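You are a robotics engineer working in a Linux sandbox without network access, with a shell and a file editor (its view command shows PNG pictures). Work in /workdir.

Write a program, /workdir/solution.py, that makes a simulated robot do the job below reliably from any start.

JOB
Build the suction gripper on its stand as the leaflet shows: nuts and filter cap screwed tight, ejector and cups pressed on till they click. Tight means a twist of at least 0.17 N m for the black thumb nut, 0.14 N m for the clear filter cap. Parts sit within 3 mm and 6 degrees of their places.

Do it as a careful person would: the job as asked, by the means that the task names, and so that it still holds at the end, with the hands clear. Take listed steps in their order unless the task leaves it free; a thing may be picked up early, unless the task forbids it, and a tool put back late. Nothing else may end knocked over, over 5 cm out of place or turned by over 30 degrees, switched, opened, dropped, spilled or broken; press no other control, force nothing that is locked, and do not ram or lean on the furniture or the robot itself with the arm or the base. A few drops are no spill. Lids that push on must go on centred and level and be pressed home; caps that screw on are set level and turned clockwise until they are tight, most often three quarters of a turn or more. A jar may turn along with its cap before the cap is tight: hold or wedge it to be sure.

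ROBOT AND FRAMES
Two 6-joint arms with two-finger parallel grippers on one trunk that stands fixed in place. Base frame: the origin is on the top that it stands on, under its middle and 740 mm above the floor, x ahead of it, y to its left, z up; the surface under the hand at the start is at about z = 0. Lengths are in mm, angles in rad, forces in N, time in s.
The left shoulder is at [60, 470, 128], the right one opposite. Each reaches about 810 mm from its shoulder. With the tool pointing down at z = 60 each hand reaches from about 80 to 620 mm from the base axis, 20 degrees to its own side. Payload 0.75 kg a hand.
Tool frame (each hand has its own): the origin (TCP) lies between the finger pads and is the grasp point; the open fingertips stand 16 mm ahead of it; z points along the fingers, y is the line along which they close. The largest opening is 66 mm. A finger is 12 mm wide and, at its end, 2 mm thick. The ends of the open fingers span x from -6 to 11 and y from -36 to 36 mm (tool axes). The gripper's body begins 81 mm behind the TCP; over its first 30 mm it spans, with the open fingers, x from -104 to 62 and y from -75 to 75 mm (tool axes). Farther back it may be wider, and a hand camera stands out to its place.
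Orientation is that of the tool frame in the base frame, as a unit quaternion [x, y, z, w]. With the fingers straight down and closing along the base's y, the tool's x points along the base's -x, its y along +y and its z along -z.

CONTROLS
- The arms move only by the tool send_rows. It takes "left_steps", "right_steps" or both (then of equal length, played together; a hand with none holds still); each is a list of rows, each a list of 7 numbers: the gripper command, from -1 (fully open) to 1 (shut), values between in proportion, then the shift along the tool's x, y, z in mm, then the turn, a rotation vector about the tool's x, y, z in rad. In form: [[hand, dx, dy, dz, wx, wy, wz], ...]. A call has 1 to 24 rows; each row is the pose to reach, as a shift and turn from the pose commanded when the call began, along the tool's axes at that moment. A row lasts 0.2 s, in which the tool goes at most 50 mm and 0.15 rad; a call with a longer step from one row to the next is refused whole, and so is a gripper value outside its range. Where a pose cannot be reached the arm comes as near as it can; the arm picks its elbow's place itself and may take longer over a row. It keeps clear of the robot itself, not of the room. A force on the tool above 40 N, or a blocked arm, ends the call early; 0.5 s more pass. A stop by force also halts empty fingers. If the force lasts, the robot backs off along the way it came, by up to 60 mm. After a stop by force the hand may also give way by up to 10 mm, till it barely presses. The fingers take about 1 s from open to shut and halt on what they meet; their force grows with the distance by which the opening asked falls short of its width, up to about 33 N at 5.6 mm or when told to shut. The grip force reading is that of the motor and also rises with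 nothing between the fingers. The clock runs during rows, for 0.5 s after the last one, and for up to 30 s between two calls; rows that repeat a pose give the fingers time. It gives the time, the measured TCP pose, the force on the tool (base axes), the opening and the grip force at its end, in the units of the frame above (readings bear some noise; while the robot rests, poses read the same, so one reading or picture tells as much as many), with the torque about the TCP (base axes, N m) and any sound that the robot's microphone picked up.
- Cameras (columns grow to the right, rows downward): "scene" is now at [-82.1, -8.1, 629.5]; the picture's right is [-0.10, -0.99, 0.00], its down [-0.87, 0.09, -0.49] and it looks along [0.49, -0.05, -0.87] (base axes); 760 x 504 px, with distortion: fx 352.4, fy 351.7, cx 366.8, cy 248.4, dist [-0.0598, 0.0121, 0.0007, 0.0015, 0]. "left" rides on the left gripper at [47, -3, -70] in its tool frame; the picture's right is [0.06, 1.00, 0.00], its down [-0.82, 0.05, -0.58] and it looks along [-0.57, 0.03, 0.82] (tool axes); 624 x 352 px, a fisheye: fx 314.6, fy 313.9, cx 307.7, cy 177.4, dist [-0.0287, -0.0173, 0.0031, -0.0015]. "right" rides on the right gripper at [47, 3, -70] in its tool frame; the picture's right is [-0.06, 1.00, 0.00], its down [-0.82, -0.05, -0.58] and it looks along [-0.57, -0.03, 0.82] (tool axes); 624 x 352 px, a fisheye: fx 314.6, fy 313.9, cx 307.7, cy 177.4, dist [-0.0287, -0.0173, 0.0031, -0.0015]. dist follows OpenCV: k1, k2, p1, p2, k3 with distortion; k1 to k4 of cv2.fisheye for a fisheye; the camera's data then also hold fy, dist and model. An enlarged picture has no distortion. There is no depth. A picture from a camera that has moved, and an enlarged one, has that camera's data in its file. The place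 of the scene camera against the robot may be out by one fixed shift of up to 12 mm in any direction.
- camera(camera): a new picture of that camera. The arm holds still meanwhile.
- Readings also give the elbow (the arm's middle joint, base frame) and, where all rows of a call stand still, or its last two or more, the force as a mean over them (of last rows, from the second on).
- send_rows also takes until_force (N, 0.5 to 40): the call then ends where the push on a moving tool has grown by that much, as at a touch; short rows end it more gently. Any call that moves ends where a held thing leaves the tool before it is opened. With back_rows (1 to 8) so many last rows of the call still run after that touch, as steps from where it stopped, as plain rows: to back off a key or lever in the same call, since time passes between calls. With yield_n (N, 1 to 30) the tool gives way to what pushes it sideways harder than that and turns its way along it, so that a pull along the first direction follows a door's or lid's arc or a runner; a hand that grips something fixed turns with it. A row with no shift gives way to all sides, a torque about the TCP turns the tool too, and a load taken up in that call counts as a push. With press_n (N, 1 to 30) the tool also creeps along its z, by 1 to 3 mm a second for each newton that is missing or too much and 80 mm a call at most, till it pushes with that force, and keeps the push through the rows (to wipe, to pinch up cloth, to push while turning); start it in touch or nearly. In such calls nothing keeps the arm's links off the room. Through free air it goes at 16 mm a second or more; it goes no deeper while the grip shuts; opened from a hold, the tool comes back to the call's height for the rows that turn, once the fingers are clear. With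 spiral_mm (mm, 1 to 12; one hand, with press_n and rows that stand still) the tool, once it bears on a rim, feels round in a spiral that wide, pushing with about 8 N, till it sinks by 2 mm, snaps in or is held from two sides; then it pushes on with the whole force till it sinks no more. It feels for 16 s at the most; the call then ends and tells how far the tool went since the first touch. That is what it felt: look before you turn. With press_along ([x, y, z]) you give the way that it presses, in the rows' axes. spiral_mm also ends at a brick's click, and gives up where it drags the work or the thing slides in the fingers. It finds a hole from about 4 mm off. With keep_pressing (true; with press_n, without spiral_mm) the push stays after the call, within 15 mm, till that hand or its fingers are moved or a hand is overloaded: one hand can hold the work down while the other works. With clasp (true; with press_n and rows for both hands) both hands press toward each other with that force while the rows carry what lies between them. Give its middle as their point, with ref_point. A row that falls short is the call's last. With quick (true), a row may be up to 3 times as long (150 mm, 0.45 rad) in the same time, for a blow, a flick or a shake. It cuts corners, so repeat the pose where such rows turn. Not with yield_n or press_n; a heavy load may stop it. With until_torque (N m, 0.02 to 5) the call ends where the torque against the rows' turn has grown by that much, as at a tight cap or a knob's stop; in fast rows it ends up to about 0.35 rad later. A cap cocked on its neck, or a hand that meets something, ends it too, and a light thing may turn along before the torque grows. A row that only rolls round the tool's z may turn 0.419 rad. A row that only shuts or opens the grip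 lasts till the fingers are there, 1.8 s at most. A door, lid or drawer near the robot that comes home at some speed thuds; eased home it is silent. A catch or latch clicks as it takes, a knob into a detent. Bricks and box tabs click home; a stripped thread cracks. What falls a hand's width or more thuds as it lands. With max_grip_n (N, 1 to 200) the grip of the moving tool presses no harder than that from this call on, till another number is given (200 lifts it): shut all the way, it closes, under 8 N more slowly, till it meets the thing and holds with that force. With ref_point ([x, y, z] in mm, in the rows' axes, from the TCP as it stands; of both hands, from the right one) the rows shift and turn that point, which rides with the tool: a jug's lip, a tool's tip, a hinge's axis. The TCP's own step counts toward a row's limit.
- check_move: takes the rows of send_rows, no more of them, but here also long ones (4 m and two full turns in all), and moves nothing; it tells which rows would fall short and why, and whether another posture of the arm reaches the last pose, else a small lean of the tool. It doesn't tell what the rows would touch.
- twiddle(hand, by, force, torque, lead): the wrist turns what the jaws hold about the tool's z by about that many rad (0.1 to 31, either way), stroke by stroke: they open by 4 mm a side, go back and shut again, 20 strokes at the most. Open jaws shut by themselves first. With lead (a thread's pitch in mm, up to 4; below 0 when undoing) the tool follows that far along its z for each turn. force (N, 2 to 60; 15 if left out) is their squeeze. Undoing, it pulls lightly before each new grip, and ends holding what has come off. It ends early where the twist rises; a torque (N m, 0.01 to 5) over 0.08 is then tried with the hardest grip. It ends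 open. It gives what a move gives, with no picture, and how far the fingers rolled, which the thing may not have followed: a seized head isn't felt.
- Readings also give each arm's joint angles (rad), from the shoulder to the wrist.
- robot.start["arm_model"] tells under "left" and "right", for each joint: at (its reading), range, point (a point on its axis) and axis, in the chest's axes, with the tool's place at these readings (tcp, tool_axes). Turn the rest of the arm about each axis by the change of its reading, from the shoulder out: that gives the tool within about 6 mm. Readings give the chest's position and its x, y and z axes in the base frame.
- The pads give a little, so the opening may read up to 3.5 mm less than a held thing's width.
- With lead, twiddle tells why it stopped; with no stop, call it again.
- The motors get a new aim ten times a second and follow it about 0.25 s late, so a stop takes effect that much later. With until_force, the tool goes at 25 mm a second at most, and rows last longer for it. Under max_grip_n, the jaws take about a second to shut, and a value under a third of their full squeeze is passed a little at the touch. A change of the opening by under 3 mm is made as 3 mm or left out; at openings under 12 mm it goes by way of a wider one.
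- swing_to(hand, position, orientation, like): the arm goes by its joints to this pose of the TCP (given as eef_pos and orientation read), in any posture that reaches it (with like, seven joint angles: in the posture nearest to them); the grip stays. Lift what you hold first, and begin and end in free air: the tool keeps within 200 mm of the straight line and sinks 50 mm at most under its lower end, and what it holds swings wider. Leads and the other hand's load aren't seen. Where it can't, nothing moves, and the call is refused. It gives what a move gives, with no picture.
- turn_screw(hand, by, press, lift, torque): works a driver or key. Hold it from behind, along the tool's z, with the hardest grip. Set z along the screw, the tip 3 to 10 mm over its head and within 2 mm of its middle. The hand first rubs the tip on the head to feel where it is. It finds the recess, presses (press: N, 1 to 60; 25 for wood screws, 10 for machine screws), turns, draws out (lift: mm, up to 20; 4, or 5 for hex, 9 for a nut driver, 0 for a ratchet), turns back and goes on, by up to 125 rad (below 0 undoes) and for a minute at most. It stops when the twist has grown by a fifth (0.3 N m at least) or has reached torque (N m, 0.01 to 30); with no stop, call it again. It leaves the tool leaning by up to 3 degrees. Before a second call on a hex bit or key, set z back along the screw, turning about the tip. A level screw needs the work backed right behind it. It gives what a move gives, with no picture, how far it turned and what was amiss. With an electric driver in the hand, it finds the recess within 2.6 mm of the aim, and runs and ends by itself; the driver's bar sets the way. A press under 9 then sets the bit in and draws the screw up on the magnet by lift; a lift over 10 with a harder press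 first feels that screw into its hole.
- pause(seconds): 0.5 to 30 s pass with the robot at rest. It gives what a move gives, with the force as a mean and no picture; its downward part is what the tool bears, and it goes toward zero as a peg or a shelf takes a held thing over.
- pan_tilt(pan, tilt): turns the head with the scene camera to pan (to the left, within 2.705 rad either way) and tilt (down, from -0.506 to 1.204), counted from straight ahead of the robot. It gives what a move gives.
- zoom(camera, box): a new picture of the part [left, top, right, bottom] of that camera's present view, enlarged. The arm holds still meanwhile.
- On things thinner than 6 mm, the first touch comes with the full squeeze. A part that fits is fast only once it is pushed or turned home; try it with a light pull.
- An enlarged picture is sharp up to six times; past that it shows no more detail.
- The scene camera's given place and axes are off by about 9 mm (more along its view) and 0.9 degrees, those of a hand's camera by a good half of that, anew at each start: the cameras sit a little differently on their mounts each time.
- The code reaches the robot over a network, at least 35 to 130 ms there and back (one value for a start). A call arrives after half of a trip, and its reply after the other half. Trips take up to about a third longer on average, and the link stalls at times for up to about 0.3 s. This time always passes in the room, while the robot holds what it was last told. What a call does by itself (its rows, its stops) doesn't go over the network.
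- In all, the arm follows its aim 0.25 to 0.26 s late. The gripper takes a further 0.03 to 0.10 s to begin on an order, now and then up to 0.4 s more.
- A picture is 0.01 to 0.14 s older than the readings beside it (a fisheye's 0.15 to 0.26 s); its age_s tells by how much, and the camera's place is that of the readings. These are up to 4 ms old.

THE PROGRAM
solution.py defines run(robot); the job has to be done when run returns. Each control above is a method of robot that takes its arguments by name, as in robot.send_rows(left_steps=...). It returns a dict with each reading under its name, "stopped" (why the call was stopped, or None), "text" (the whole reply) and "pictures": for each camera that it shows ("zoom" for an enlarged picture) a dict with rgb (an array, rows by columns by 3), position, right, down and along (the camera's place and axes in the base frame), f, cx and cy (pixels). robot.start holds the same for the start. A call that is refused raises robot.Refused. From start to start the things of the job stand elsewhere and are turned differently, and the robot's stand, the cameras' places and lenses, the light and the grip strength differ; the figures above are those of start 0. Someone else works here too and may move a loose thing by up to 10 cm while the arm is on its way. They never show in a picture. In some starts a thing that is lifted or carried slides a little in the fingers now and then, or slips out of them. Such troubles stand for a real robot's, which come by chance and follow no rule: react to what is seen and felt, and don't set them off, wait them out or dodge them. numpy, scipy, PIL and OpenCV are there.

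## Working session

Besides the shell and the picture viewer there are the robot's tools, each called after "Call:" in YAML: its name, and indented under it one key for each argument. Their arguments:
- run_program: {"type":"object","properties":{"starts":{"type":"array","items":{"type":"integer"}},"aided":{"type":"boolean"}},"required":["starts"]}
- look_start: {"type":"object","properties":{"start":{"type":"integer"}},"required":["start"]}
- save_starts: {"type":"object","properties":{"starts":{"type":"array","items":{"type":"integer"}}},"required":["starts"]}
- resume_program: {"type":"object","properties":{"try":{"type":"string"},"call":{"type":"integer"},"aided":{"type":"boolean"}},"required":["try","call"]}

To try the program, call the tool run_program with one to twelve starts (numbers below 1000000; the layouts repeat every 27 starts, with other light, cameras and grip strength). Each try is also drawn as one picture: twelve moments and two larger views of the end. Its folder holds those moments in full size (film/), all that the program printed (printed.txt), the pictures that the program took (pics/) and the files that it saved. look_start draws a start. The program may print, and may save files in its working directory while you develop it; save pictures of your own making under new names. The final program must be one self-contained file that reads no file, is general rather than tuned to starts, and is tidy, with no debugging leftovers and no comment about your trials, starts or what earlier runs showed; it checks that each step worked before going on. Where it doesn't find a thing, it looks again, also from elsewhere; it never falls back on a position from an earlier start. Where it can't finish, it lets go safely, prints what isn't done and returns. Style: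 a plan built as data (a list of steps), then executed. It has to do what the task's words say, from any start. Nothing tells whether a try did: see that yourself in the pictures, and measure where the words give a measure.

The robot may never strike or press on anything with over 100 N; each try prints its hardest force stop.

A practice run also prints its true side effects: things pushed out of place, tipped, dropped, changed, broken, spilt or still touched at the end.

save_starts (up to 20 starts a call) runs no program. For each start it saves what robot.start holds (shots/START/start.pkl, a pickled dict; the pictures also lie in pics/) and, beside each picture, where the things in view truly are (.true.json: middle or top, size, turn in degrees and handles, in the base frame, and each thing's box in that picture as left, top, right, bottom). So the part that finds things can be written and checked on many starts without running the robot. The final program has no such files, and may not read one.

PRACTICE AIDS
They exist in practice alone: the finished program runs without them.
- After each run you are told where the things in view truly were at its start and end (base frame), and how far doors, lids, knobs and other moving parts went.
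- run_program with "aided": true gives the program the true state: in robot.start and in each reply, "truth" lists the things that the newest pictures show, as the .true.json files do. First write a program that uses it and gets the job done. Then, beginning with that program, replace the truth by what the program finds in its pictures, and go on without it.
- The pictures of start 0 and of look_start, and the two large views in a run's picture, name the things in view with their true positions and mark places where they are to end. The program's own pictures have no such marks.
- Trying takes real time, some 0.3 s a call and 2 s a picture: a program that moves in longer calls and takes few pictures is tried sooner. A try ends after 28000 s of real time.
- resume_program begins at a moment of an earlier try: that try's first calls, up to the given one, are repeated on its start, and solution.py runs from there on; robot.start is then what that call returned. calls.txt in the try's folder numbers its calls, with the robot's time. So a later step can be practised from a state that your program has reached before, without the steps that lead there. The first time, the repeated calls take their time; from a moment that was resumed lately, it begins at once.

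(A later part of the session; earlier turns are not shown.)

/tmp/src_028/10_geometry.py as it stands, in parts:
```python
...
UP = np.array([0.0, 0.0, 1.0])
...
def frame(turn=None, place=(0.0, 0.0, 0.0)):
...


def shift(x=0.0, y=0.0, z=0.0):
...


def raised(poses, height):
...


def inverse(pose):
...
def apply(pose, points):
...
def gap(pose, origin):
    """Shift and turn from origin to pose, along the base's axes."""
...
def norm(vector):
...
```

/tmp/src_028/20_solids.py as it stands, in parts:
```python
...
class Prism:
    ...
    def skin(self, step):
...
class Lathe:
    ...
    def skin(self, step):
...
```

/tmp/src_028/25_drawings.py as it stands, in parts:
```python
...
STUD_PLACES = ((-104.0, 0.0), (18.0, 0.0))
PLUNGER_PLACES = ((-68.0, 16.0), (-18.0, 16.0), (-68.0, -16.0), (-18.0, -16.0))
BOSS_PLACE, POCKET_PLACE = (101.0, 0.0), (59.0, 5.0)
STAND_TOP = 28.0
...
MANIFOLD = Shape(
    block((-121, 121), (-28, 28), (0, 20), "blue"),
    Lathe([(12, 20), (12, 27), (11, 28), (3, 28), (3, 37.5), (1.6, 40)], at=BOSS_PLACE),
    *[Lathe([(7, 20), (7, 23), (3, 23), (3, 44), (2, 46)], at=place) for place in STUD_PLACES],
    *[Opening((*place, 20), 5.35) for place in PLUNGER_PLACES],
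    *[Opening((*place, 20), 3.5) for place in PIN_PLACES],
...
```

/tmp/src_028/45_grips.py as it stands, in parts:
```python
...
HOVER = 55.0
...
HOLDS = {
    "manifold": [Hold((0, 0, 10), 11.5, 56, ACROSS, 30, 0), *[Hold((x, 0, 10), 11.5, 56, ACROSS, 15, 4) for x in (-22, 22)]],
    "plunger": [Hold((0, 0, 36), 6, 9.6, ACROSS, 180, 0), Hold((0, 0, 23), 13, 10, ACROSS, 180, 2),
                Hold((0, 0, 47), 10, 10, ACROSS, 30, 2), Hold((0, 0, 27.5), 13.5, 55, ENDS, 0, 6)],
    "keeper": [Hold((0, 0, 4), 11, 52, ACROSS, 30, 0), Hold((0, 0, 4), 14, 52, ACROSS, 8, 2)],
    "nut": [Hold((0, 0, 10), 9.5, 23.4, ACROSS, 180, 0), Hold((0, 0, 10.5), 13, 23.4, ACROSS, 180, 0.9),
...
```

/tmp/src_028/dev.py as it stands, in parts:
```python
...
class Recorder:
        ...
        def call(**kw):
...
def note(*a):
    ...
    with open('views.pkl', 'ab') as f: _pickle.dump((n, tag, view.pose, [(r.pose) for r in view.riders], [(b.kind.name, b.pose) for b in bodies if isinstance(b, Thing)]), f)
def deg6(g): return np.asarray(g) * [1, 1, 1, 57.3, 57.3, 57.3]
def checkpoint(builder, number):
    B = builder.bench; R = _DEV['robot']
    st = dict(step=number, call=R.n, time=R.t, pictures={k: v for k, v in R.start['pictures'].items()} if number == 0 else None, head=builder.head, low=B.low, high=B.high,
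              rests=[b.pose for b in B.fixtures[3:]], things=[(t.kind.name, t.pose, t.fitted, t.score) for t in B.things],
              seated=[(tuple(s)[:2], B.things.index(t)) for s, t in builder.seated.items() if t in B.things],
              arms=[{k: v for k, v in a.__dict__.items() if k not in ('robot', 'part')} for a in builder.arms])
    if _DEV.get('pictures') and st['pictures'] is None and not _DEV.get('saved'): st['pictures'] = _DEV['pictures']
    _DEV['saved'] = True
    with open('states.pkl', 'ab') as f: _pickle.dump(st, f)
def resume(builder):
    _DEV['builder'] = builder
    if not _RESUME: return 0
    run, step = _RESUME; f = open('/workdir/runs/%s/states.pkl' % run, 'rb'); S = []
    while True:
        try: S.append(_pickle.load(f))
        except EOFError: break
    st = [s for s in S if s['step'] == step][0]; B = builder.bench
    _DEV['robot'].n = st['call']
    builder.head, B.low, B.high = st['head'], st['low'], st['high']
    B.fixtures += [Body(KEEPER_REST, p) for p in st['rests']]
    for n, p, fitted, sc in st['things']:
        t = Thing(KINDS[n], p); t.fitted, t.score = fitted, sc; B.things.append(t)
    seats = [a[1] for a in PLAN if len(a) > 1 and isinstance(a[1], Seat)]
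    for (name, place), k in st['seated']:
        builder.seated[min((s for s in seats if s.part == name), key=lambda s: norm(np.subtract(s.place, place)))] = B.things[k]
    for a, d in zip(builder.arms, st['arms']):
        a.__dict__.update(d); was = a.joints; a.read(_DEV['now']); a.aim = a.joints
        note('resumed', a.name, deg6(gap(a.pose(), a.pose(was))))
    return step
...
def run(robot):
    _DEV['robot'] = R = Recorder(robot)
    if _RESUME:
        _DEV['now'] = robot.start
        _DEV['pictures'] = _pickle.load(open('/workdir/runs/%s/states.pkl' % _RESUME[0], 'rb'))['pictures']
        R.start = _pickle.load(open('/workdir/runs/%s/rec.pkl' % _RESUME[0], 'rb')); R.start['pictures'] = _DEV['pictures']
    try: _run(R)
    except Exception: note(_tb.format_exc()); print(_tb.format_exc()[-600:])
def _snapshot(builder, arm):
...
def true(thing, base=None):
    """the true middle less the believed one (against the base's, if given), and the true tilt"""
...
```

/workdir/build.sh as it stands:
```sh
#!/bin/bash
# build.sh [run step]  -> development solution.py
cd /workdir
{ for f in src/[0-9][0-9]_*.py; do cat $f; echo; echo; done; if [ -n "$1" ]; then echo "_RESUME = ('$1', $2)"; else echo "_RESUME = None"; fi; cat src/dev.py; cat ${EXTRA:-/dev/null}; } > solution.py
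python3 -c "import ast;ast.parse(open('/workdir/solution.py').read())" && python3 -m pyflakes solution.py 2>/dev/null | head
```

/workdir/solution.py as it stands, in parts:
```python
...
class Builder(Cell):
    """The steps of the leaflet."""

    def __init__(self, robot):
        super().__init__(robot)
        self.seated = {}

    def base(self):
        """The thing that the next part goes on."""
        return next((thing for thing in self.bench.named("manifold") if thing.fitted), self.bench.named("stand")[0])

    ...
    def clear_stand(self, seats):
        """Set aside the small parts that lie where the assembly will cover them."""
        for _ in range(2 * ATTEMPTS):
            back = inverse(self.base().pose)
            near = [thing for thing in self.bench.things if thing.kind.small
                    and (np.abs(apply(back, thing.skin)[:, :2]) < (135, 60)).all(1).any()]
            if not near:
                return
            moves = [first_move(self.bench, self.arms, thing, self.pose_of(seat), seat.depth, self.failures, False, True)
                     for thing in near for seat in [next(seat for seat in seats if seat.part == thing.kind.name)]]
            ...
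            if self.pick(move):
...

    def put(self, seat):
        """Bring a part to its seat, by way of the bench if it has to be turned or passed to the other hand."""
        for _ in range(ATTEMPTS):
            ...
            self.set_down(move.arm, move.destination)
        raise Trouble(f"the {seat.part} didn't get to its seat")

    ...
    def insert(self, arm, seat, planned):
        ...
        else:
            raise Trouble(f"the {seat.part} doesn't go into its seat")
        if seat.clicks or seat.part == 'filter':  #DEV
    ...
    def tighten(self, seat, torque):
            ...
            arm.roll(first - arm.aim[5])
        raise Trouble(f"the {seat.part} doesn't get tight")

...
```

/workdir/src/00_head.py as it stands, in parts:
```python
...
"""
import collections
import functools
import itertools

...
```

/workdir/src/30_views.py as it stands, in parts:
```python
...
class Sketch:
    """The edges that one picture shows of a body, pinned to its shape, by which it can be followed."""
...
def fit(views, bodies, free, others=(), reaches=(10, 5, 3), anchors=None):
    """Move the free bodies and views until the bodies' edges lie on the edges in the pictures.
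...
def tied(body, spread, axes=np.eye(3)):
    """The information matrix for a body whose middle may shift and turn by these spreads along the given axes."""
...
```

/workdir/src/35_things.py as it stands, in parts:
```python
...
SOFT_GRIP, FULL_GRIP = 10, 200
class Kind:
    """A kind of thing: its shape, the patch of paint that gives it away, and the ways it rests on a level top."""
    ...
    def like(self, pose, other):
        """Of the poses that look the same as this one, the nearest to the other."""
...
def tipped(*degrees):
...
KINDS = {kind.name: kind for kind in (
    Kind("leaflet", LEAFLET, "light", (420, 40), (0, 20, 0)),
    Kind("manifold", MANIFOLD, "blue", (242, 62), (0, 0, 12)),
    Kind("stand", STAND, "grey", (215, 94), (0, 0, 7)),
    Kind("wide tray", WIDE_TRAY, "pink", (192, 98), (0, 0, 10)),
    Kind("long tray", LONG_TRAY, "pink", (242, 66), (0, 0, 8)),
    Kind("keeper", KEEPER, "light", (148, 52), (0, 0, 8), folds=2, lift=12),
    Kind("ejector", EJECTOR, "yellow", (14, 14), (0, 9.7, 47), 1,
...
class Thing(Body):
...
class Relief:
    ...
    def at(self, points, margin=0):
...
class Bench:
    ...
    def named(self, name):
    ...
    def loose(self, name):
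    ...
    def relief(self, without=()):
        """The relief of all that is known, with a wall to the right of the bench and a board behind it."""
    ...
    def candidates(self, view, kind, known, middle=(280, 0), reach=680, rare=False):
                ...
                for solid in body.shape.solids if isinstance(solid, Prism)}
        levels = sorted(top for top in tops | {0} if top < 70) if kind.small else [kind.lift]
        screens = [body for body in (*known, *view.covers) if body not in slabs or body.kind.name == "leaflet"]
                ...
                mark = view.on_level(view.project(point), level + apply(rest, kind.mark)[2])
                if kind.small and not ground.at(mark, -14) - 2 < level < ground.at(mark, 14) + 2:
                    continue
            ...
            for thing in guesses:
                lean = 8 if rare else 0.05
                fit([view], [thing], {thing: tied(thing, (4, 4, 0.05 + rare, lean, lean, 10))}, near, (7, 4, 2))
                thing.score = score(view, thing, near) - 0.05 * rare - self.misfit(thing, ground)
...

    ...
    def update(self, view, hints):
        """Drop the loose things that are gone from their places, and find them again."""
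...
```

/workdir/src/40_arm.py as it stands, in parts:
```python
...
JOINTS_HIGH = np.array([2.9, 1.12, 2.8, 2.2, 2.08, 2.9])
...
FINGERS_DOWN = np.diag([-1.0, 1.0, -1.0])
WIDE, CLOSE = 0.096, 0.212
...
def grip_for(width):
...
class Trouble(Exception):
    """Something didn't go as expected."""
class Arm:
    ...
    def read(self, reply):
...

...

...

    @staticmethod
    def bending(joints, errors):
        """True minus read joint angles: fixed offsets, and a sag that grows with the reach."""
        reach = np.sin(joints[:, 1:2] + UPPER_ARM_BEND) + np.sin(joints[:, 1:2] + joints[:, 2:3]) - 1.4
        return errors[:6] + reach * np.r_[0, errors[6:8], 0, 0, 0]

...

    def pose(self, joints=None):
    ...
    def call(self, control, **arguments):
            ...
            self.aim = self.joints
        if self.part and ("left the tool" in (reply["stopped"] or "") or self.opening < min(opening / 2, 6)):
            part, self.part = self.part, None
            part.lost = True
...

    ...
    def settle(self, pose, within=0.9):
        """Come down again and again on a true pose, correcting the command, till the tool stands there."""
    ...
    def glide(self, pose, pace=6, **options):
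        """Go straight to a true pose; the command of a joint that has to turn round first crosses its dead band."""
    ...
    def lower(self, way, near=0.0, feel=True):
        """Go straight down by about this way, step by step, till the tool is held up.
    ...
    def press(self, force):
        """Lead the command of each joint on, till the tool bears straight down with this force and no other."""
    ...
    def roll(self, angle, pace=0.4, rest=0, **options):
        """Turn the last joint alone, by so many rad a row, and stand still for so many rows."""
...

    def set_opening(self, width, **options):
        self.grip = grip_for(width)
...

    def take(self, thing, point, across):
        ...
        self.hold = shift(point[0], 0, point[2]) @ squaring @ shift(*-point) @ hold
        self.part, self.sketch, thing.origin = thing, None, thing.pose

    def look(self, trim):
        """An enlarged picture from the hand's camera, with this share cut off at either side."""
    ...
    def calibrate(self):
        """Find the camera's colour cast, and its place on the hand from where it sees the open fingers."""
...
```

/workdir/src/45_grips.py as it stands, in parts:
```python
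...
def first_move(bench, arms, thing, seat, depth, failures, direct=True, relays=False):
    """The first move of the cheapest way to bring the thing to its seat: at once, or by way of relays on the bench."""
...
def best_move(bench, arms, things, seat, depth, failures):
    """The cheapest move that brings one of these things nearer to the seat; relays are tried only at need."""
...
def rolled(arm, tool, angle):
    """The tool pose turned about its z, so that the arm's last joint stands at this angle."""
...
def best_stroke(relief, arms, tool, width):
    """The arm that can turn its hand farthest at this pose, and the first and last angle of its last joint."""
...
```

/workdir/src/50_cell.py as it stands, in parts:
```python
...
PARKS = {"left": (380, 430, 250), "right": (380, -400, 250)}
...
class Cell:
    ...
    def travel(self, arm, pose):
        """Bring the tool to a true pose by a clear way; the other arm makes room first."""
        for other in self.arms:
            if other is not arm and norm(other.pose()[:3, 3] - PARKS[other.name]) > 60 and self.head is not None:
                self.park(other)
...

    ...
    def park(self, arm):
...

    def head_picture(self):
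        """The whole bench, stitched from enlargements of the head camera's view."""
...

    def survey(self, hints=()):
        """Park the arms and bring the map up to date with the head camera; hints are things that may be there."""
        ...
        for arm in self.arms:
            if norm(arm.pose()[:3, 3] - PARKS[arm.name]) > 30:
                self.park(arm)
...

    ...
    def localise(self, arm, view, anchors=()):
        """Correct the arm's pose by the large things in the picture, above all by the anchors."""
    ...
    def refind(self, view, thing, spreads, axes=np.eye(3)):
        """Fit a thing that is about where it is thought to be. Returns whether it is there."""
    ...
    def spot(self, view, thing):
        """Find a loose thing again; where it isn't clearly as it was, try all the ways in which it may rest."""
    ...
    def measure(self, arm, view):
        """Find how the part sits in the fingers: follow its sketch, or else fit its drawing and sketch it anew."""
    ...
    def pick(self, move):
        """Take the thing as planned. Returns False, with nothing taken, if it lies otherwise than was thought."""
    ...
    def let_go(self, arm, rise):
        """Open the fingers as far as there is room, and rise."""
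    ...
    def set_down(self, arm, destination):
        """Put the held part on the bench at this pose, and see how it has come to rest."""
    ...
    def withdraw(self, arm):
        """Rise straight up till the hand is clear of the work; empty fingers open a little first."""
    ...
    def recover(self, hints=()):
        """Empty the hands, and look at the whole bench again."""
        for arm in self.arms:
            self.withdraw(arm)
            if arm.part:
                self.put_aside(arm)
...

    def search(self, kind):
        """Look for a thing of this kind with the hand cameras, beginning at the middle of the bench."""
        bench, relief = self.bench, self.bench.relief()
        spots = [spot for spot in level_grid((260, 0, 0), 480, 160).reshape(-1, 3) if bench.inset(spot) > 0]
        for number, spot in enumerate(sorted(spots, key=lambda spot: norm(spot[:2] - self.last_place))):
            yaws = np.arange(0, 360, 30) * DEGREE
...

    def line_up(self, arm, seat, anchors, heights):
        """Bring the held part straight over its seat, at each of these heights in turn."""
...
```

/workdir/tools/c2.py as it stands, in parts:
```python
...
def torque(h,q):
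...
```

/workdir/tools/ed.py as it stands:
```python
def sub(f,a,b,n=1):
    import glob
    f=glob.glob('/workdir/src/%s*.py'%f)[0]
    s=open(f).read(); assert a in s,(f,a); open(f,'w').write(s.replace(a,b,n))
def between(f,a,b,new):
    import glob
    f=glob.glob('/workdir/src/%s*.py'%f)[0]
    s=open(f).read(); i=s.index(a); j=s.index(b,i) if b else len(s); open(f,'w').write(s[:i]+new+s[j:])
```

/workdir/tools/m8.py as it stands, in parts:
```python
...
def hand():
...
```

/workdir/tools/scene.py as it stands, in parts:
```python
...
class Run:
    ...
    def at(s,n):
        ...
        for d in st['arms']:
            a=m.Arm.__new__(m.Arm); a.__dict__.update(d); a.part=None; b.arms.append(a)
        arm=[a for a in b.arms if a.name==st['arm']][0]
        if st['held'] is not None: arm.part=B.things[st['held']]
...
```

```bash
cd /workdir; cat > src/60_plan.py <<'EOF'
# ---------------------------------------------------------------- the steps

# A seat: the part, its place in the manifold's frame, its height over that place at the first touch, the greatest
# height at which it has entered, the hardest push that it may need, whether it clicks, and the twist that it needs.
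Seat = collections.namedtuple("Seat", "part place depth entered push clicks twist", defaults=[3.0, 0, False, 0.0])
SEATS = {
    "manifold": [Seat("manifold", (0, 0, 0), 15)],
    "plunger": [Seat("plunger", (x, y, 8), 12) for x, y in PLUNGER_PLACES],
    "keeper": [Seat("keeper", (-43, 0, 23), 40)],
    "nut": [Seat("nut", (x, y, 31), 15, 10.5, twist=0.17) for x, y in STUD_PLACES],
    "filter": [Seat("filter", (*BOSS_PLACE, 28), 12, 6.0, 32)],
    "cap": [Seat("cap", (*BOSS_PLACE, 20), 30, 7.0, twist=0.14)],
    "ejector": [Seat("ejector", (59, 0, 12), 8, 10.0, 36, True)],
    "cup": [Seat("cup", (x, y, 54), 9, 10.0, 36, True) for x, y in sorted(PLUNGER_PLACES)]}
FOOTPRINT = (135, 60)
TOLERANCE, TWIST_RESERVE = 3.0, 0.11
ATTEMPTS, STROKES = 8, 16


class Builder(Cell):
    """The steps of the leaflet."""

    def __init__(self, robot):
        super().__init__(robot)
        self.seated, self.done = {}, set()

    def base(self):
        """The thing that the next part goes on."""
        return self.seated.get(SEATS["manifold"][0]) or self.bench.named("stand")[0]

    def pose_of(self, seat):
        base = self.base()
        return base.pose @ shift(*seat.place) @ shift(z=STAND_TOP * (base.kind.name == "stand"))

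    def miss(self, seat, part):
        """Shift and turn from the seat to the part."""
        return gap(part.pose, part.kind.like(self.pose_of(seat), part.pose))

    def in_the_way(self, things):
        back = inverse(self.base().pose)
        return [thing for thing in things if (np.abs(apply(back, thing.skin)[:, :2]) < FOOTPRINT).all(1).any()]

    def guesses(self, seat):
        """How a part may sit in its seat, if it has slipped out of the fingers there."""
        if seat is None or seat in self.seated:
            return []
        return [Thing(KINDS[seat.part], raised(self.pose_of(seat), seat.depth * share)) for share in (0, 0.4, 0.8)]

    def prepare(self):
        """Map the bench and learn the arms' errors."""
        self.survey()
        for arm in reversed(self.arms):
            self.calibrate(arm)
        if not self.bench.named("stand"):
            self.search(KINDS["stand"])
        self.base().fitted = True

    def clear_stand(self):
        """Set aside the small parts that lie where the assembly will cover them."""
        for _ in range(2 * ATTEMPTS):
            moves = []
            for thing in self.in_the_way(thing for thing in self.bench.things if thing.kind.small):
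                seat = SEATS[thing.kind.name][0]
                moves.append(first_move(self.bench, self.arms, thing, self.pose_of(seat), seat.depth, self.failures,
                                        direct=False, relays=True))
            move = min(moves, key=lambda move: move.cost, default=None)
            if move is None or np.isinf(move.cost):
                return
            if self.pick(move):
                self.set_down(move.arm, move.destination)

    def put(self, seat):
        """Bring a part to its seat, by way of the bench if it has to be turned or passed to the other hand."""
        for _ in range(ATTEMPTS):
            if not self.bench.loose(seat.part):
                self.search(KINDS[seat.part])
            things = self.in_the_way(self.bench.loose(seat.part)) or self.bench.loose(seat.part)
            move = best_move(self.bench, self.arms, things, self.pose_of(seat), seat.depth, self.failures)
            if self.pick(move):
                if move.final:
                    return self.insert(move.arm, seat, move.destination)
                self.set_down(move.arm, move.destination)
        raise Trouble(f"the {seat.part} didn't get to its seat")

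    def insert(self, arm, seat, planned):
        """Lower the held part into its seat and push it home; if it catches, lift it and line it up again."""
        part, arm.clicked = arm.part, False
        self.travel(arm, raised(planned @ inverse(arm.hold), seat.depth + 30))
        for attempt in range(5):
            self.line_up(arm, self.pose_of(seat), [self.base()], (seat.depth + 10, seat.depth + 5)[attempt > 0:])
            arm.lower(self.miss(seat, part)[2], near=seat.entered)
            if self.is_within(arm, seat, seat.entered) and (not seat.push or self.push_home(arm, seat)):
                return self.release(arm, seat)
            arm.glide(raised(arm.pose(), seat.depth + 12 - self.miss(seat, part)[2]))
        raise Trouble(f"the {seat.part} doesn't go into its seat")

    def is_within(self, arm, seat, height):
        """Whether the held part is seen over its seat, and no higher than this."""
        view = arm.look(CLOSE)
        self.localise(arm, view, [self.base()])
        self.measure(arm, view)
        miss = self.miss(seat, arm.part)
        note('  seen', deg6(miss), true(arm.part, self.base()))  #DEV
        return arm.clicked or (-TOLERANCE - 2 < miss[2] < height and norm(miss[:2]) < TOLERANCE + 0.5)

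    def push_home(self, arm, seat):
        """Push the held part harder and harder, unless it slides off. Returns whether it has gone home."""
        start = arm.pose()
        arm.set_opening(0, max_grip_n=FULL_GRIP)
        arm.call("pause", seconds=0.5)
        for force in range(8, seat.push + 1, 4):
            moved = gap(arm.pose(), start)
            if arm.clicked or norm(moved[:2]) > 5 or -moved[2] > seat.depth + 4:
                break
            arm.press(force)
        arm.press(0)
        return arm.clicked or (self.is_within(arm, seat, TOLERANCE / 2) and not seat.clicks)

    def release(self, arm, seat):
        """Let go of the part and see that it stays in its seat."""
        part = arm.part
        self.let_go(arm, HOVER)
        view = arm.look(CLOSE)
        self.localise(arm, view, [self.base()])
        home = part.kind.like(self.pose_of(seat), part.pose)
        part.pose = raised(home, np.clip(self.miss(seat, part)[2], 0, seat.entered) * (not seat.push))
        turn = 40 / part.shape.radius
        seen = self.refind(view, part, [(1, 1, 2, turn, turn, turn), (2, 2, 4, 2 * turn, 2 * turn, turn)])
        miss = self.miss(seat, part)
        note('  seated', deg6(miss), true(part, self.base()))  #DEV
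        if not (seat.push or (seen and norm(miss[:2]) < TOLERANCE and miss[2] < seat.entered + 1)):
            raise Trouble(f"the {seat.part} didn't stay in its seat")
        part.pose, part.fitted, self.seated[seat] = raised(home, miss[2] * (seat.twist > 0)), True, part

    def tighten(self, seat):
        """Screw a part down, stroke by stroke, till the wrist bears a good deal more than the twist that it needs."""
        part, hold = self.seated[seat], HOLDS[seat.part][0]
        grasp = frame(FINGERS_DOWN, np.add(hold.point, UP * (hold.depth + 2)))
        arm, first, last = best_stroke(self.bench.relief([part]), self.arms, self.pose_of(seat) @ grasp, hold.width)
        wanted, arm.grip = seat.twist + TWIST_RESERVE, grip_for(hold.width + 9)
        self.travel(arm, raised(rolled(arm, part.pose @ grasp, first), 45))
        self.localise(arm, arm.look(WIDE), [self.base()])
        for _ in range(STROKES):
            self.close_round(arm, seat, rolled(arm, part.pose @ grasp, first), hold.width)
            twist = arm.screw(last, wanted)
            arm.set_opening(hold.width + 9)
            view = arm.look(CLOSE)
            self.localise(arm, view, [self.base()])
            self.refind(view, part, [(1, 1, 3, 1, 1, 1)])
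            height = float(np.clip(self.miss(seat, part)[2], 0, seat.entered))
            note('  height', self.miss(seat, part)[2], true(part, self.base()))  #DEV
            part.pose = raised(self.pose_of(seat), height)
            if twist > seat.twist and height > TOLERANCE + 1:
                arm.unscrew(first, last)
            elif twist >= wanted:
                return self.withdraw(arm)
            elif twist > seat.twist:
                wanted = max(wanted - 0.03, seat.twist + 0.04)
            arm.roll(first - arm.aim[5])
            self.localise(arm, arm.look(CLOSE), [self.base()])
        raise Trouble(f"the {seat.part} doesn't get tight")

    def close_round(self, arm, seat, tool, width):
        """Shut the fingers on the part in this seat, from this tool pose; if it is gone, it has to be put again."""
        note('  off', deg6(gap(arm.pose(), tool)))  #DEV
        if norm(gap(arm.pose(), tool) * [1, 1, 0.8, 40, 40, 0]) > 3.5:
            for height in (22, 12):
                arm.settle(raised(tool, height))
                self.localise(arm, arm.look(CLOSE), [self.base()])
            arm.glide(tool, 4)
        arm.set_opening(0, max_grip_n=FULL_GRIP)
        if arm.opening < width - 8:
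            self.seated.pop(seat).lost = True
            self.done = {step for step in self.done if step.seat != seat}
        if abs(arm.opening - width + 1) > 2.5:
            arm.set_opening(width + 9)
            raise Trouble(f"the fingers didn't close on the {seat.part} as they should")

    def clear_hands(self):
        for arm in self.arms:
            self.withdraw(arm)
            self.park(arm)


# ---------------------------------------------------------------- the plan

Step = collections.namedtuple("Step", "words action seat", defaults=[None])
PLAN = [
    Step("map the bench", Builder.prepare),
    Step("clear the stand", Builder.clear_stand),
    Step("set the manifold on the stand", Builder.put, SEATS["manifold"][0]),
    *[Step(f"put in plunger {k}", Builder.put, seat) for k, seat in enumerate(SEATS["plunger"], 1)],
    Step("lay on the keeper plate", Builder.put, SEATS["keeper"][0]),
    *[Step(f"set on nut {k}", Builder.put, seat) for k, seat in enumerate(SEATS["nut"], 1)],
    *[Step(f"screw nut {k} tight", Builder.tighten, seat) for k, seat in enumerate(SEATS["nut"], 1)],
    Step("put on the filter", Builder.put, SEATS["filter"][0]),
    Step("set on the filter cap", Builder.put, SEATS["cap"][0]),
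    Step("screw the filter cap tight", Builder.tighten, SEATS["cap"][0]),
    Step("press in the ejector", Builder.put, SEATS["ejector"][0]),
    *[Step(f"press on cup {k}", Builder.put, seat) for k, seat in enumerate(SEATS["cup"], 1)],
    Step("take the hands clear", Builder.clear_hands),
]


def run(robot):
    """Always take the first step that isn't done; after trouble, put things in order before going on."""
    builder, setbacks, troubled = Builder(robot), collections.Counter(), False
    resume(builder)  #DEV
    while left := [step for step in PLAN if step not in builder.done]:
        step = left[0]
        if setbacks[step] == ATTEMPTS:
            builder.stand_down()
            print("Not done:", "; ".join(step.words for step in left))
            return
        try:
            if troubled:
                builder.recover(builder.guesses(step.seat))
            checkpoint(builder, PLAN.index(step)); note('STEP', PLAN.index(step), step.words)  #DEV
            step.action(builder, *([step.seat] if step.seat else []))
            builder.done.add(step)
            troubled = False
        except (Trouble, robot.Refused, ValueError) as trouble:
            print(f"{step.words}: {trouble}")
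            note('TROUBLE', trouble, '' if isinstance(trouble, Trouble) else _tb.format_exc())  #DEV
            setbacks[step] += 1
            troubled = True
    print("The suction gripper is built.")
EOF
cat > /tmp/e.py <<'EOF'
exec(open('/workdir/tools/ed.py').read())
sub('40','''    def set_opening(self, width, **options):''','''    def screw(self, last, torque):
        """Turn the last joint on to this angle; where it stalls, turn on bit by bit till it bears this torque.

        Returns the torque that it bore in the end.
        """
        reply, twists = self.roll(last - self.aim[5], 0.3, until_torque=0.1), [0.0] * 3
        while reply["stopped"] and len(twists) < 20 and np.mean(twists[-3:]) < torque and self.aim[5] < JOINTS_HIGH[5]:
            self.roll(0.05, rest=3)
            twists.append(self.wrench[5])
        note('  stroke', self.joints[5], self.opening, np.array(twists[3:]) * 100)  #DEV
        return float(np.mean(twists[-3:]))

    def unscrew(self, first, last):
        """Turn what is between the open fingers back by one stroke."""
        opening = self.opening
        self.roll(last - self.aim[5])
        self.set_opening(0)
        self.roll(first - self.aim[5], 0.3)
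        self.set_opening(opening)

    def set_opening(self, width, **options):''')
sub('50','''        """Empty the hands, and look at the whole bench again."""
        for arm in self.arms:
''','''        """Empty the hands, and look at the whole bench again."""
        self.last_place = max(self.arms, key=self.off_park).pose()[:2, 3]
        for arm in self.arms:
''')
sub('50','''    def search(self, kind):
        """Look for a thing of this kind with the hand cameras, beginning at the middle of the bench."""''','''    def stand_down(self):
        """Empty the hands and park them; a part for which no place is found is set down where it is."""
        with contextlib.suppress(Trouble, self.robot.Refused, ValueError):
            self.recover()
        for arm in self.arms:
            with contextlib.suppress(Trouble, self.robot.Refused):
                if arm.part:
                    arm.lower(arm.part.skin[:, 2].min(), feel=False)
                    self.let_go(arm, HOVER)

    def search(self, kind):
        """Look for a thing of this kind with the hand cameras, beginning where the last trouble was."""''')
sub('50','for number, spot in enumerate(sorted(spots, key=lambda spot: norm(spot[:2] - self.last_place))):','for spot in sorted(spots, key=lambda spot: norm(spot[:2] - self.last_place)):')
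sub('50','''            if other is not arm and norm(other.pose()[:3, 3] - PARKS[other.name]) > 60 and self.head is not None:''','''            if other is not arm and self.off_park(other) > 60:''')
sub('50','''            if norm(arm.pose()[:3, 3] - PARKS[arm.name]) > 30:''','''            if self.off_park(arm) > 30:''')
sub('50','''    def head_picture(self):''','''    @staticmethod
    def off_park(arm):
        return norm(arm.pose()[:3, 3] - PARKS[arm.name])

    def head_picture(self):''')
sub('00','import collections\n','import collections\nimport contextlib\n')
sub('35','''Kind("manifold", MANIFOLD, "blue", (242, 62), (0, 0, 12)),''','''Kind("manifold", MANIFOLD, "blue", (242, 62), (0, 0, 12), rare=tipped(0)),''')
sub('35','''(0, 0, 8), folds=2, lift=12),''','''(0, 0, 8), rare=tipped(0), folds=2, lift=12),''')
sub('35','''if top < 70) if kind.small else [kind.lift]''','''if top < 70) if kind.small or rare else [kind.lift]''')
sub('35','''                if kind.small and not ground.at(mark, -14)''','''                if (kind.small or rare) and not ground.at(mark, -14)''')
sub('35','''                lean = 8 if rare else 0.05
                fit([view], [thing], {thing: tied(thing, (4, 4, 0.05 + rare, lean, lean, 10))}, near, (7, 4, 2))''','''                lift, lean = (kind.shape.radius / 14, 8) if rare else (0.05, 0.05)
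                fit([view], [thing], {thing: tied(thing, (4, 4, lift, lean, lean, 10))}, near, (7, 4, 2))''')
sub('dev','''    seats = [a[1] for a in PLAN if len(a) > 1 and isinstance(a[1], Seat)]''','''    seats = [s.seat for s in PLAN if s.seat]; builder.done = set(PLAN[:step])''')
EOF
python3 /tmp/e.py; ./build.sh; grep -n "def resume" -A8 src/dev.py | head -12; grep -v '#DEV' src/[0-9]*.py | wc
```

```text
46:def resume(builder):
47-    _DEV['builder'] = builder
48-    if not _RESUME: return 0
49-    run, step = _RESUME; f = open('/workdir/runs/%s/states.pkl' % run, 'rb'); S = []
50-    while True:
51-        try: S.append(_pickle.load(f))
52-        except EOFError: break
53-    st = [s for s in S if s['step'] == step][0]; B = builder.bench
54-    _DEV['robot'].n = st['call']
   1898   13829  128891
```

```bash
cd /workdir; cat > /tmp/e.py <<'EOF'
exec(open('/workdir/tools/ed.py').read())
sub('40','''        if self.part and ("left the tool" in (reply["stopped"] or "") or self.opening < min(opening / 2, 6)):
''','''        gone = "left the tool" in (reply["stopped"] or "") or self.opening < min(opening / 2, 6)
        if self.part and gone and not self.clicked:
''')
sub('40','self.part, self.sketch, thing.origin = thing, None, thing.pose','self.part, self.sketch, self.clicked, thing.origin = thing, None, False, thing.pose')
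sub('60','part, arm.clicked = arm.part, False','part = arm.part')
EOF
python3 /tmp/e.py; ./build.sh; df -h /workdir | tail -1; du -sh runs
```

```text
/dev/vda        252G  3.1G   79G   4% /
1.5G	runs
```

Call:
run_program:
  starts: [27,28,29,30,31,32]
  aided: true

```text
start 27: the program ran to its end; ended at 66 s after 41 calls; force stops 0; side effects: gr manifold is still touched; gr manifold does not stay where it was left; picture: runs/029_start27/film.png
truly, at the start (base frame, mm): blue manifold middle [228.0, 283.0, 23.0], turned -70.0 degrees; keeper plate middle [372.0, 337.0, 16.0], turned -95.0 degrees; white filter middle [394.0, -463.0, 11.0], turned 176.0 degrees; brass plunger middle [378.0, -38.0, 28.0], turned 132.0 degrees; brass plunger middle [69.0, -18.0, 28.0], turned -166.0 degrees; brass plunger middle [410.0, -103.0, 28.0], turned -139.0 degrees; brass plunger middle [275.0, -398.0, 28.0], turned -137.0 degrees; black thumb nut middle [186.0, -165.0, 8.0], turned 23.0 degrees; black thumb nut middle [204.0, -49.0, 8.0], turned 32.0 degrees; clear filter cap middle [470.0, -174.0, 18.0], turned 10.0 degrees; vacuum ejector middle [95.0, -278.0, 9.0], turned -141.0 degrees; red suction cup middle [201.0, -1.0, 10.0], turned 153.0 degrees; red suction cup middle [331.0, -416.0, 10.0], turned 6.0 degrees; red suction cup middle [213.0, -123.0, 10.0], turned -35.0 degrees; red suction cup middle [159.0, -59.0, 10.0], turned -91.0 degrees; keeper rest middle [372.0, 337.0, 6.0], turned -95.0 degrees
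truly, at the end (base frame, mm): blue manifold middle [299.0, 31.0, 92.0], turned -90.0 degrees; keeper plate middle [372.0, 337.0, 16.0], turned -95.0 degrees; white filter middle [394.0, -463.0, 11.0], turned 176.0 degrees; brass plunger middle [378.0, -38.0, 28.0], turned 132.0 degrees; brass plunger middle [69.0, -18.0, 28.0], turned -166.0 degrees; brass plunger middle [410.0, -103.0, 28.0], turned -139.0 degrees; brass plunger middle [275.0, -398.0, 28.0], turned -137.0 degrees; black thumb nut middle [186.0, -165.0, 8.0], turned 23.0 degrees; black thumb nut middle [204.0, -49.0, 8.0], turned 32.0 degrees; clear filter cap middle [470.0, -174.0, 18.0], turned 10.0 degrees; vacuum ejector middle [95.0, -278.0, 9.0], turned -141.0 degrees; red suction cup middle [201.0, -1.0, 10.0], turned 153.0 degrees; red suction cup middle [331.0, -416.0, 10.0], turned 6.0 degrees; red suction cup middle [213.0, -123.0, 10.0], turned -35.0 degrees; red suction cup middle [159.0, -59.0, 10.0], turned -91.0 degrees; leaflet middle [559.0, 80.0, 133.0], turned -97.0 degrees
e_up(arm, self.pose_of(seat), [self.base()], (seat.depth + 10, seat.depth + 5)[attempt > 0:])
    ~~~~~~~~~~~~^^^^^^^^^^^^^^^^^^^^^^^^^^^^^^^^^^^^^^^^^^^^^^^^^^^^^^^^^^^^^^^^^^^^^^^^^^^^^^^^^^^^^^^^^
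  File "solution.py", line 1712, in line_up
    view = arm.look(CLOSE)
  File "solution.py", line 2036, in _look_and_dump
    with open('looks.pkl', 'ab') as f: _pickle.dump(_snapshot(_DEV['builder'], arm), f)
                                       ~~~~~~~~~~~~^^^^^^^^^^^^^^^^^^^^^^^^^^^^^^^^^^^^
_pickle.PicklingError: Can't pickle <class '<run_path>.Sketch'>: import of module '<run_path>' failed

start 28: the program ran to its end; ended at 77 s after 45 calls; force stops 0; side effects: gr nut1 is still touched; picture: runs/029_start28/film.png
truly, at the start (base frame, mm): blue manifold middle [196.0, 223.0, 23.0], turned 52.0 degrees; keeper plate middle [351.0, 290.0, 16.0], turned -76.0 degrees; white filter middle [443.0, -279.0, 11.0], turned -1.0 degrees; brass plunger middle [203.0, 49.0, 28.0], turned -46.0 degrees; brass plunger middle [144.0, -261.0, 28.0], turned -65.0 degrees; brass plunger middle [240.0, -388.0, 28.0], turned -113.0 degrees; brass plunger middle [387.0, -455.0, 28.0], turned -2.0 degrees; black thumb nut middle [445.0, -363.0, 8.0], turned -141.0 degrees; black thumb nut middle [318.0, 7.0, 20.0], turned -126.0 degrees; clear filter cap middle [362.0, -191.0, 32.0], turned 13.0 degrees; vacuum ejector middle [525.0, -130.0, 9.0], turned 56.0 degrees; red suction cup middle [298.0, -137.0, 10.0], turned 141.0 degrees; red suction cup middle [202.0, -162.0, 10.0], turned 41.0 degrees; red suction cup middle [252.0, -111.0, 10.0], turned -159.0 degrees; red suction cup middle [158.0, -310.0, 10.0], turned 22.0 degrees; plunger holder middle [260.0, -260.0, 9.0], turned -90.0 degrees
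truly, at the end (base frame, mm): blue manifold middle [196.0, 223.0, 23.0], turned 52.0 degrees; keeper plate middle [351.0, 290.0, 16.0], turned -76.0 degrees; white filter middle [443.0, -279.0, 11.0], turned -1.0 degrees; brass plunger middle [203.0, 49.0, 28.0], turned -46.0 degrees; brass plunger middle [144.0, -261.0, 28.0], turned -65.0 degrees; brass plunger middle [240.0, -388.0, 28.0], turned -113.0 degrees; brass plunger middle [387.0, -455.0, 28.0], turned -2.0 degrees; black thumb nut middle [445.0, -363.0, 8.0], turned -141.0 degrees; black thumb nut middle [152.0, -40.0, 44.0], turned 159.0 degrees; clear filter cap middle [362.0, -191.0, 32.0], turned 13.0 degrees; vacuum ejector middle [525.0, -130.0, 9.0], turned 56.0 degrees; red suction cup middle [298.0, -137.0, 10.0], turned 141.0 degrees; red suction cup middle [202.0, -162.0, 10.0], turned 41.0 degrees; red suction cup middle [252.0, -111.0, 10.0], turned -159.0 degrees; red suction cup middle [158.0, -310.0, 10.0], turned 22.0 degrees; plunger holder middle [260.0, -260.0, 9.0], turned -90.0 degrees
^^^^^^^^
  File "solution.py", line 1792, in clear_stand
    self.set_down(move.arm, move.destination)
    ~~~~~~~~~~~~~^^^^^^^^^^^^^^^^^^^^^^^^^^^^
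  File "solution.py", line 1641, in set_down
    self.localise(arm, arm.look(WIDE))
                       ~~~~~~~~^^^^^^
  File "solution.py", line 2036, in _look_and_dump
    with open('looks.pkl', 'ab') as f: _pickle.dump(_snapshot(_DEV['builder'], arm), f)
                                       ~~~~~~~~~~~~^^^^^^^^^^^^^^^^^^^^^^^^^^^^^^^^^^^^
_pickle.PicklingError: Can't pickle <class '<run_path>.Sketch'>: import of module '<run_path>' failed

start 29: the program ran to its end; ended at 65 s after 41 calls; force stops 0; side effects: gr cup3 is still touched; picture: runs/029_start29/film.png
truly, at the start (base frame, mm): blue manifold middle [205.0, 237.0, 23.0], turned -123.0 degrees; keeper plate middle [361.0, 252.0, 16.0], turned -91.0 degrees; white filter middle [331.0, -327.0, 11.0], turned -151.0 degrees; brass plunger middle [527.0, -183.0, 28.0], turned 82.0 degrees; brass plunger middle [489.0, -262.0, 28.0], turned -53.0 degrees; brass plunger middle [123.0, -64.0, 28.0], turned 3.0 degrees; brass plunger middle [217.0, -125.0, 28.0], turned 92.0 degrees; black thumb nut middle [211.0, -70.0, 8.0], turned -160.0 degrees; black thumb nut middle [442.0, -314.0, 8.0], turned -13.0 degrees; clear filter cap middle [376.0, -187.0, 32.0], turned -92.0 degrees; vacuum ejector middle [243.0, -410.0, 9.0], turned 43.0 degrees; red suction cup middle [176.0, -200.0, 10.0], turned 85.0 degrees; red suction cup middle [385.0, -65.0, 10.0], turned 62.0 degrees; red suction cup middle [181.0, -16.0, 10.0], turned -35.0 degrees; red suction cup middle [280.0, 38.0, 22.0], turned 172.0 degrees; fittings holder middle [380.0, -260.0, 7.0], turned -90.0 degrees
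truly, at the end (base frame, mm): blue manifold middle [205.0, 237.0, 23.0], turned -123.0 degrees; keeper plate middle [361.0, 252.0, 16.0], turned -91.0 degrees; white filter middle [331.0, -327.0, 11.0], turned -151.0 degrees; brass plunger middle [527.0, -183.0, 28.0], turned 82.0 degrees; brass plunger middle [489.0, -262.0, 28.0], turned -53.0 degrees; brass plunger middle [123.0, -64.0, 28.0], turned 3.0 degrees; brass plunger middle [217.0, -125.0, 28.0], turned 92.0 degrees; black thumb nut middle [211.0, -70.0, 8.0], turned -160.0 degrees; black thumb nut middle [442.0, -314.0, 8.0], turned -13.0 degrees; clear filter cap middle [376.0, -187.0, 32.0], turned -92.0 degrees; vacuum ejector middle [243.0, -410.0, 9.0], turned 43.0 degrees; red suction cup middle [176.0, -200.0, 10.0], turned 85.0 degrees; red suction cup middle [385.0, -65.0, 10.0], turned 62.0 degrees; red suction cup middle [181.0, -16.0, 10.0], turned -35.0 degrees; red suction cup middle [39.0, 141.0, 53.0], turned 98.0 degrees; fittings holder middle [380.0, -260.0, 7.0], turned -90.0 degrees
^^^^^^^^
  File "solution.py", line 1792, in clear_stand
    self.set_down(move.arm, move.destination)
    ~~~~~~~~~~~~~^^^^^^^^^^^^^^^^^^^^^^^^^^^^
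  File "solution.py", line 1641, in set_down
    self.localise(arm, arm.look(WIDE))
                       ~~~~~~~~^^^^^^
  File "solution.py", line 2036, in _look_and_dump
    with open('looks.pkl', 'ab') as f: _pickle.dump(_snapshot(_DEV['builder'], arm), f)
                                       ~~~~~~~~~~~~^^^^^^^^^^^^^^^^^^^^^^^^^^^^^^^^^^^^
_pickle.PicklingError: Can't pickle <class '<run_path>.Sketch'>: import of module '<run_path>' failed

start 30: the program ran to its end; ended at 58 s after 40 calls; force stops 0; side effects: gr manifold is still touched; picture: runs/029_start30/film.png
truly, at the start (base frame, mm): blue manifold middle [75.0, 235.0, 23.0], turned -104.0 degrees; keeper plate middle [227.0, 306.0, 16.0], turned -127.0 degrees; white filter middle [330.0, -162.0, 11.0], turned 82.0 degrees; brass plunger middle [95.0, -42.0, 28.0], turned -163.0 degrees; brass plunger middle [395.0, -218.0, 28.0], turned -71.0 degrees; brass plunger middle [46.0, -66.0, 28.0], turned 167.0 degrees; brass plunger middle [297.0, -463.0, 28.0], turned -155.0 degrees; black thumb nut middle [272.0, -187.0, 8.0], turned -147.0 degrees; black thumb nut middle [382.0, -459.0, 8.0], turned 170.0 degrees; clear filter cap middle [348.0, -21.0, 18.0], turned 131.0 degrees; vacuum ejector middle [85.0, -302.0, 9.0], turned -20.0 degrees; red suction cup middle [130.0, -138.0, 10.0], turned 104.0 degrees; red suction cup middle [286.0, -355.0, 10.0], turned -11.0 degrees; red suction cup middle [187.0, -176.0, 10.0], turned 40.0 degrees; red suction cup middle [333.0, -416.0, 24.0], turned 24.0 degrees; fittings holder middle [330.0, -310.0, 7.0], turned -90.0 degrees
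truly, at the end (base frame, mm): blue manifold middle [246.0, -22.0, 92.0], turned -90.0 degrees; keeper plate middle [227.0, 306.0, 16.0], turned -127.0 degrees; white filter middle [330.0, -162.0, 11.0], turned 82.0 degrees; brass plunger middle [95.0, -42.0, 28.0], turned -163.0 degrees; brass plunger middle [395.0, -218.0, 28.0], turned -71.0 degrees; brass plunger middle [46.0, -66.0, 28.0], turned 167.0 degrees; brass plunger middle [297.0, -463.0, 28.0], turned -155.0 degrees; black thumb nut middle [272.0, -187.0, 8.0], turned -147.0 degrees; black thumb nut middle [382.0, -459.0, 8.0], turned 170.0 degrees; clear filter cap middle [348.0, -21.0, 18.0], turned 131.0 degrees; vacuum ejector middle [85.0, -302.0, 9.0], turned -20.0 degrees; red suction cup middle [130.0, -138.0, 10.0], turned 104.0 degrees; red suction cup middle [286.0, -355.0, 10.0], turned -11.0 degrees; red suction cup middle [187.0, -176.0, 10.0], turned 40.0 degrees; red suction cup middle [333.0, -416.0, 24.0], turned 24.0 degrees; fittings holder middle [330.0, -310.0, 7.0], turned -90.0 degrees
e_up(arm, self.pose_of(seat), [self.base()], (seat.depth + 10, seat.depth + 5)[attempt > 0:])
    ~~~~~~~~~~~~^^^^^^^^^^^^^^^^^^^^^^^^^^^^^^^^^^^^^^^^^^^^^^^^^^^^^^^^^^^^^^^^^^^^^^^^^^^^^^^^^^^^^^^^^
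  File "solution.py", line 1712, in line_up
    view = arm.look(CLOSE)
  File "solution.py", line 2036, in _look_and_dump
    with open('looks.pkl', 'ab') as f: _pickle.dump(_snapshot(_DEV['builder'], arm), f)
                                       ~~~~~~~~~~~~^^^^^^^^^^^^^^^^^^^^^^^^^^^^^^^^^^^^
_pickle.PicklingError: Can't pickle <class '<run_path>.Sketch'>: import of module '<run_path>' failed

start 31: the program ran to its end; ended at 61 s after 40 calls; force stops 0; side effects: gr cup2 is still touched; picture: runs/029_start31/film.png
truly, at the start (base frame, mm): blue manifold middle [6.0, 293.0, 23.0], turned -12.0 degrees; keeper plate middle [286.0, 254.0, 16.0], turned -98.0 degrees; white filter middle [112.0, -12.0, 11.0], turned 108.0 degrees; brass plunger middle [400.0, -214.0, 28.0], turned 48.0 degrees; brass plunger middle [41.0, -127.0, 28.0], turned -128.0 degrees; brass plunger middle [-47.0, -129.0, 28.0], turned -140.0 degrees; brass plunger middle [487.0, -175.0, 28.0], turned -180.0 degrees; black thumb nut middle [96.0, -92.0, 8.0], turned 123.0 degrees; black thumb nut middle [277.0, 71.0, 8.0], turned -161.0 degrees; clear filter cap middle [342.0, -326.0, 18.0], turned -40.0 degrees; vacuum ejector middle [250.0, -455.0, 9.0], turned -179.0 degrees; red suction cup middle [123.0, 117.0, 14.0], turned -150.0 degrees; red suction cup middle [339.0, -419.0, 10.0], turned -180.0 degrees; red suction cup middle [259.0, 8.0, 10.0], turned -68.0 degrees; red suction cup middle [223.0, -222.0, 10.0], turned 112.0 degrees; keeper rest middle [286.0, 254.0, 6.0], turned -98.0 degrees
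truly, at the end (base frame, mm): blue manifold middle [6.0, 293.0, 23.0], turned -12.0 degrees; keeper plate middle [286.0, 254.0, 16.0], turned -98.0 degrees; white filter middle [112.0, -12.0, 11.0], turned 108.0 degrees; brass plunger middle [400.0, -214.0, 28.0], turned 48.0 degrees; brass plunger middle [41.0, -127.0, 28.0], turned -128.0 degrees; brass plunger middle [-47.0, -129.0, 28.0], turned -140.0 degrees; brass plunger middle [487.0, -175.0, 28.0], turned -180.0 degrees; black thumb nut middle [96.0, -92.0, 8.0], turned 123.0 degrees; black thumb nut middle [277.0, 71.0, 8.0], turned -161.0 degrees; clear filter cap middle [342.0, -326.0, 18.0], turned -40.0 degrees; vacuum ejector middle [250.0, -455.0, 9.0], turned -179.0 degrees; red suction cup middle [123.0, 117.0, 14.0], turned -150.0 degrees; red suction cup middle [339.0, -419.0, 10.0], turned -180.0 degrees; red suction cup middle [32.0, 136.0, 48.0], turned -84.0 degrees; red suction cup middle [223.0, -222.0, 10.0], turned 112.0 degrees; keeper rest middle [286.0, 254.0, 6.0], turned -98.0 degrees
^^^^^^^^
  File "solution.py", line 1792, in clear_stand
    self.set_down(move.arm, move.destination)
    ~~~~~~~~~~~~~^^^^^^^^^^^^^^^^^^^^^^^^^^^^
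  File "solution.py", line 1641, in set_down
    self.localise(arm, arm.look(WIDE))
                       ~~~~~~~~^^^^^^
  File "solution.py", line 2036, in _look_and_dump
    with open('looks.pkl', 'ab') as f: _pickle.dump(_snapshot(_DEV['builder'], arm), f)
                                       ~~~~~~~~~~~~^^^^^^^^^^^^^^^^^^^^^^^^^^^^^^^^^^^^
_pickle.PicklingError: Can't pickle <class '<run_path>.Sketch'>: import of module '<run_path>' failed

start 32: the program ran to its end; ended at 70 s after 40 calls; force stops 0; side effects: gr nut1 is still touched; picture: runs/029_start32/film.png
truly, at the start (base frame, mm): blue manifold middle [216.0, 270.0, 23.0], turned 48.0 degrees; keeper plate middle [400.0, 216.0, 16.0], turned -104.0 degrees; white filter middle [446.0, -490.0, 11.0], turned -97.0 degrees; brass plunger middle [358.0, -32.0, 28.0], turned 131.0 degrees; brass plunger middle [557.0, -266.0, 28.0], turned -21.0 degrees; brass plunger middle [310.0, -539.0, 28.0], turned 97.0 degrees; brass plunger middle [119.0, 12.0, 28.0], turned 123.0 degrees; black thumb nut middle [358.0, -100.0, 8.0], turned 97.0 degrees; black thumb nut middle [265.0, -38.0, 20.0], turned 93.0 degrees; clear filter cap middle [205.0, -436.0, 18.0], turned 4.0 degrees; vacuum ejector middle [452.0, -397.0, 28.0], turned -6.0 degrees; red suction cup middle [147.0, -270.0, 10.0], turned 26.0 degrees; red suction cup middle [318.0, -436.0, 10.0], turned 108.0 degrees; red suction cup middle [369.0, -248.0, 24.0], turned 85.0 degrees; red suction cup middle [406.0, -138.0, 10.0], turned 91.0 degrees; leaflet middle [577.0, 57.0, 133.0], turned -91.0 degrees
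truly, at the end (base frame, mm): blue manifold middle [216.0, 270.0, 23.0], turned 48.0 degrees; keeper plate middle [400.0, 216.0, 16.0], turned -104.0 degrees; white filter middle [446.0, -490.0, 11.0], turned -97.0 degrees; brass plunger middle [358.0, -32.0, 28.0], turned 131.0 degrees; brass plunger middle [557.0, -266.0, 28.0], turned -21.0 degrees; brass plunger middle [310.0, -539.0, 28.0], turned 97.0 degrees; brass plunger middle [119.0, 12.0, 28.0], turned 123.0 degrees; black thumb nut middle [358.0, -100.0, 8.0], turned 97.0 degrees; black thumb nut middle [175.0, -82.0, 40.0], turned -163.0 degrees; clear filter cap middle [205.0, -436.0, 18.0], turned 4.0 degrees; vacuum ejector middle [452.0, -397.0, 28.0], turned -6.0 degrees; red suction cup middle [147.0, -270.0, 10.0], turned 26.0 degrees; red suction cup middle [318.0, -436.0, 10.0], turned 108.0 degrees; red suction cup middle [369.0, -248.0, 24.0], turned 85.0 degrees; red suction cup middle [406.0, -138.0, 10.0], turned 91.0 degrees; plunger holder middle [260.0, -310.0, 9.0], turned -90.0 degrees
^^^^^^^^
  File "solution.py", line 1792, in clear_stand
    self.set_down(move.arm, move.destination)
    ~~~~~~~~~~~~~^^^^^^^^^^^^^^^^^^^^^^^^^^^^
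  File "solution.py", line 1641, in set_down
    self.localise(arm, arm.look(WIDE))
                       ~~~~~~~~^^^^^^
  File "solution.py", line 2036, in _look_and_dump
    with open('looks.pkl', 'ab') as f: _pickle.dump(_snapshot(_DEV['builder'], arm), f)
                                       ~~~~~~~~~~~~^^^^^^^^^^^^^^^^^^^^^^^^^^^^^^^^^^^^
_pickle.PicklingError: Can't pickle <class '<run_path>.Sketch'>: import of module '<run_path>' failed
```

```bash
cd /workdir; python3 - <<'EOF'
s=open('src/dev.py').read()
s=s.replace("{k: v for k, v in a.__dict__.items() if k not in ('robot', 'part')}","_plain(a)")
s=s.replace("def deg6(g)","def _plain(a): return {k: (v.__dict__ if isinstance(v, Sketch) else v) for k, v in a.__dict__.items() if k not in ('robot', 'part')}\ndef deg6(g)")
s=s.replace("a.__dict__.update(d); was","a.__dict__.update(d); a.sketch = None; was")
s=s.replace("print(_tb.format_exc()[-600:])","print(_tb.format_exc()[-150:])")
open('src/dev.py','w').write(s)
s=open('tools/scene.py').read()
s=s.replace("a.part=None; b.arms.append(a)","a.part=None; b.arms.append(a)\n            if isinstance(d.get('sketch'),dict): a.sketch=m.Sketch.__new__(m.Sketch); a.sketch.__dict__.update(d['sketch'])")
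open('tools/scene.py','w').write(s)
EOF
./build.sh; rm -rf runs/029_* runs/00* runs/01[0-2]_*
```

```text
(no output)
```

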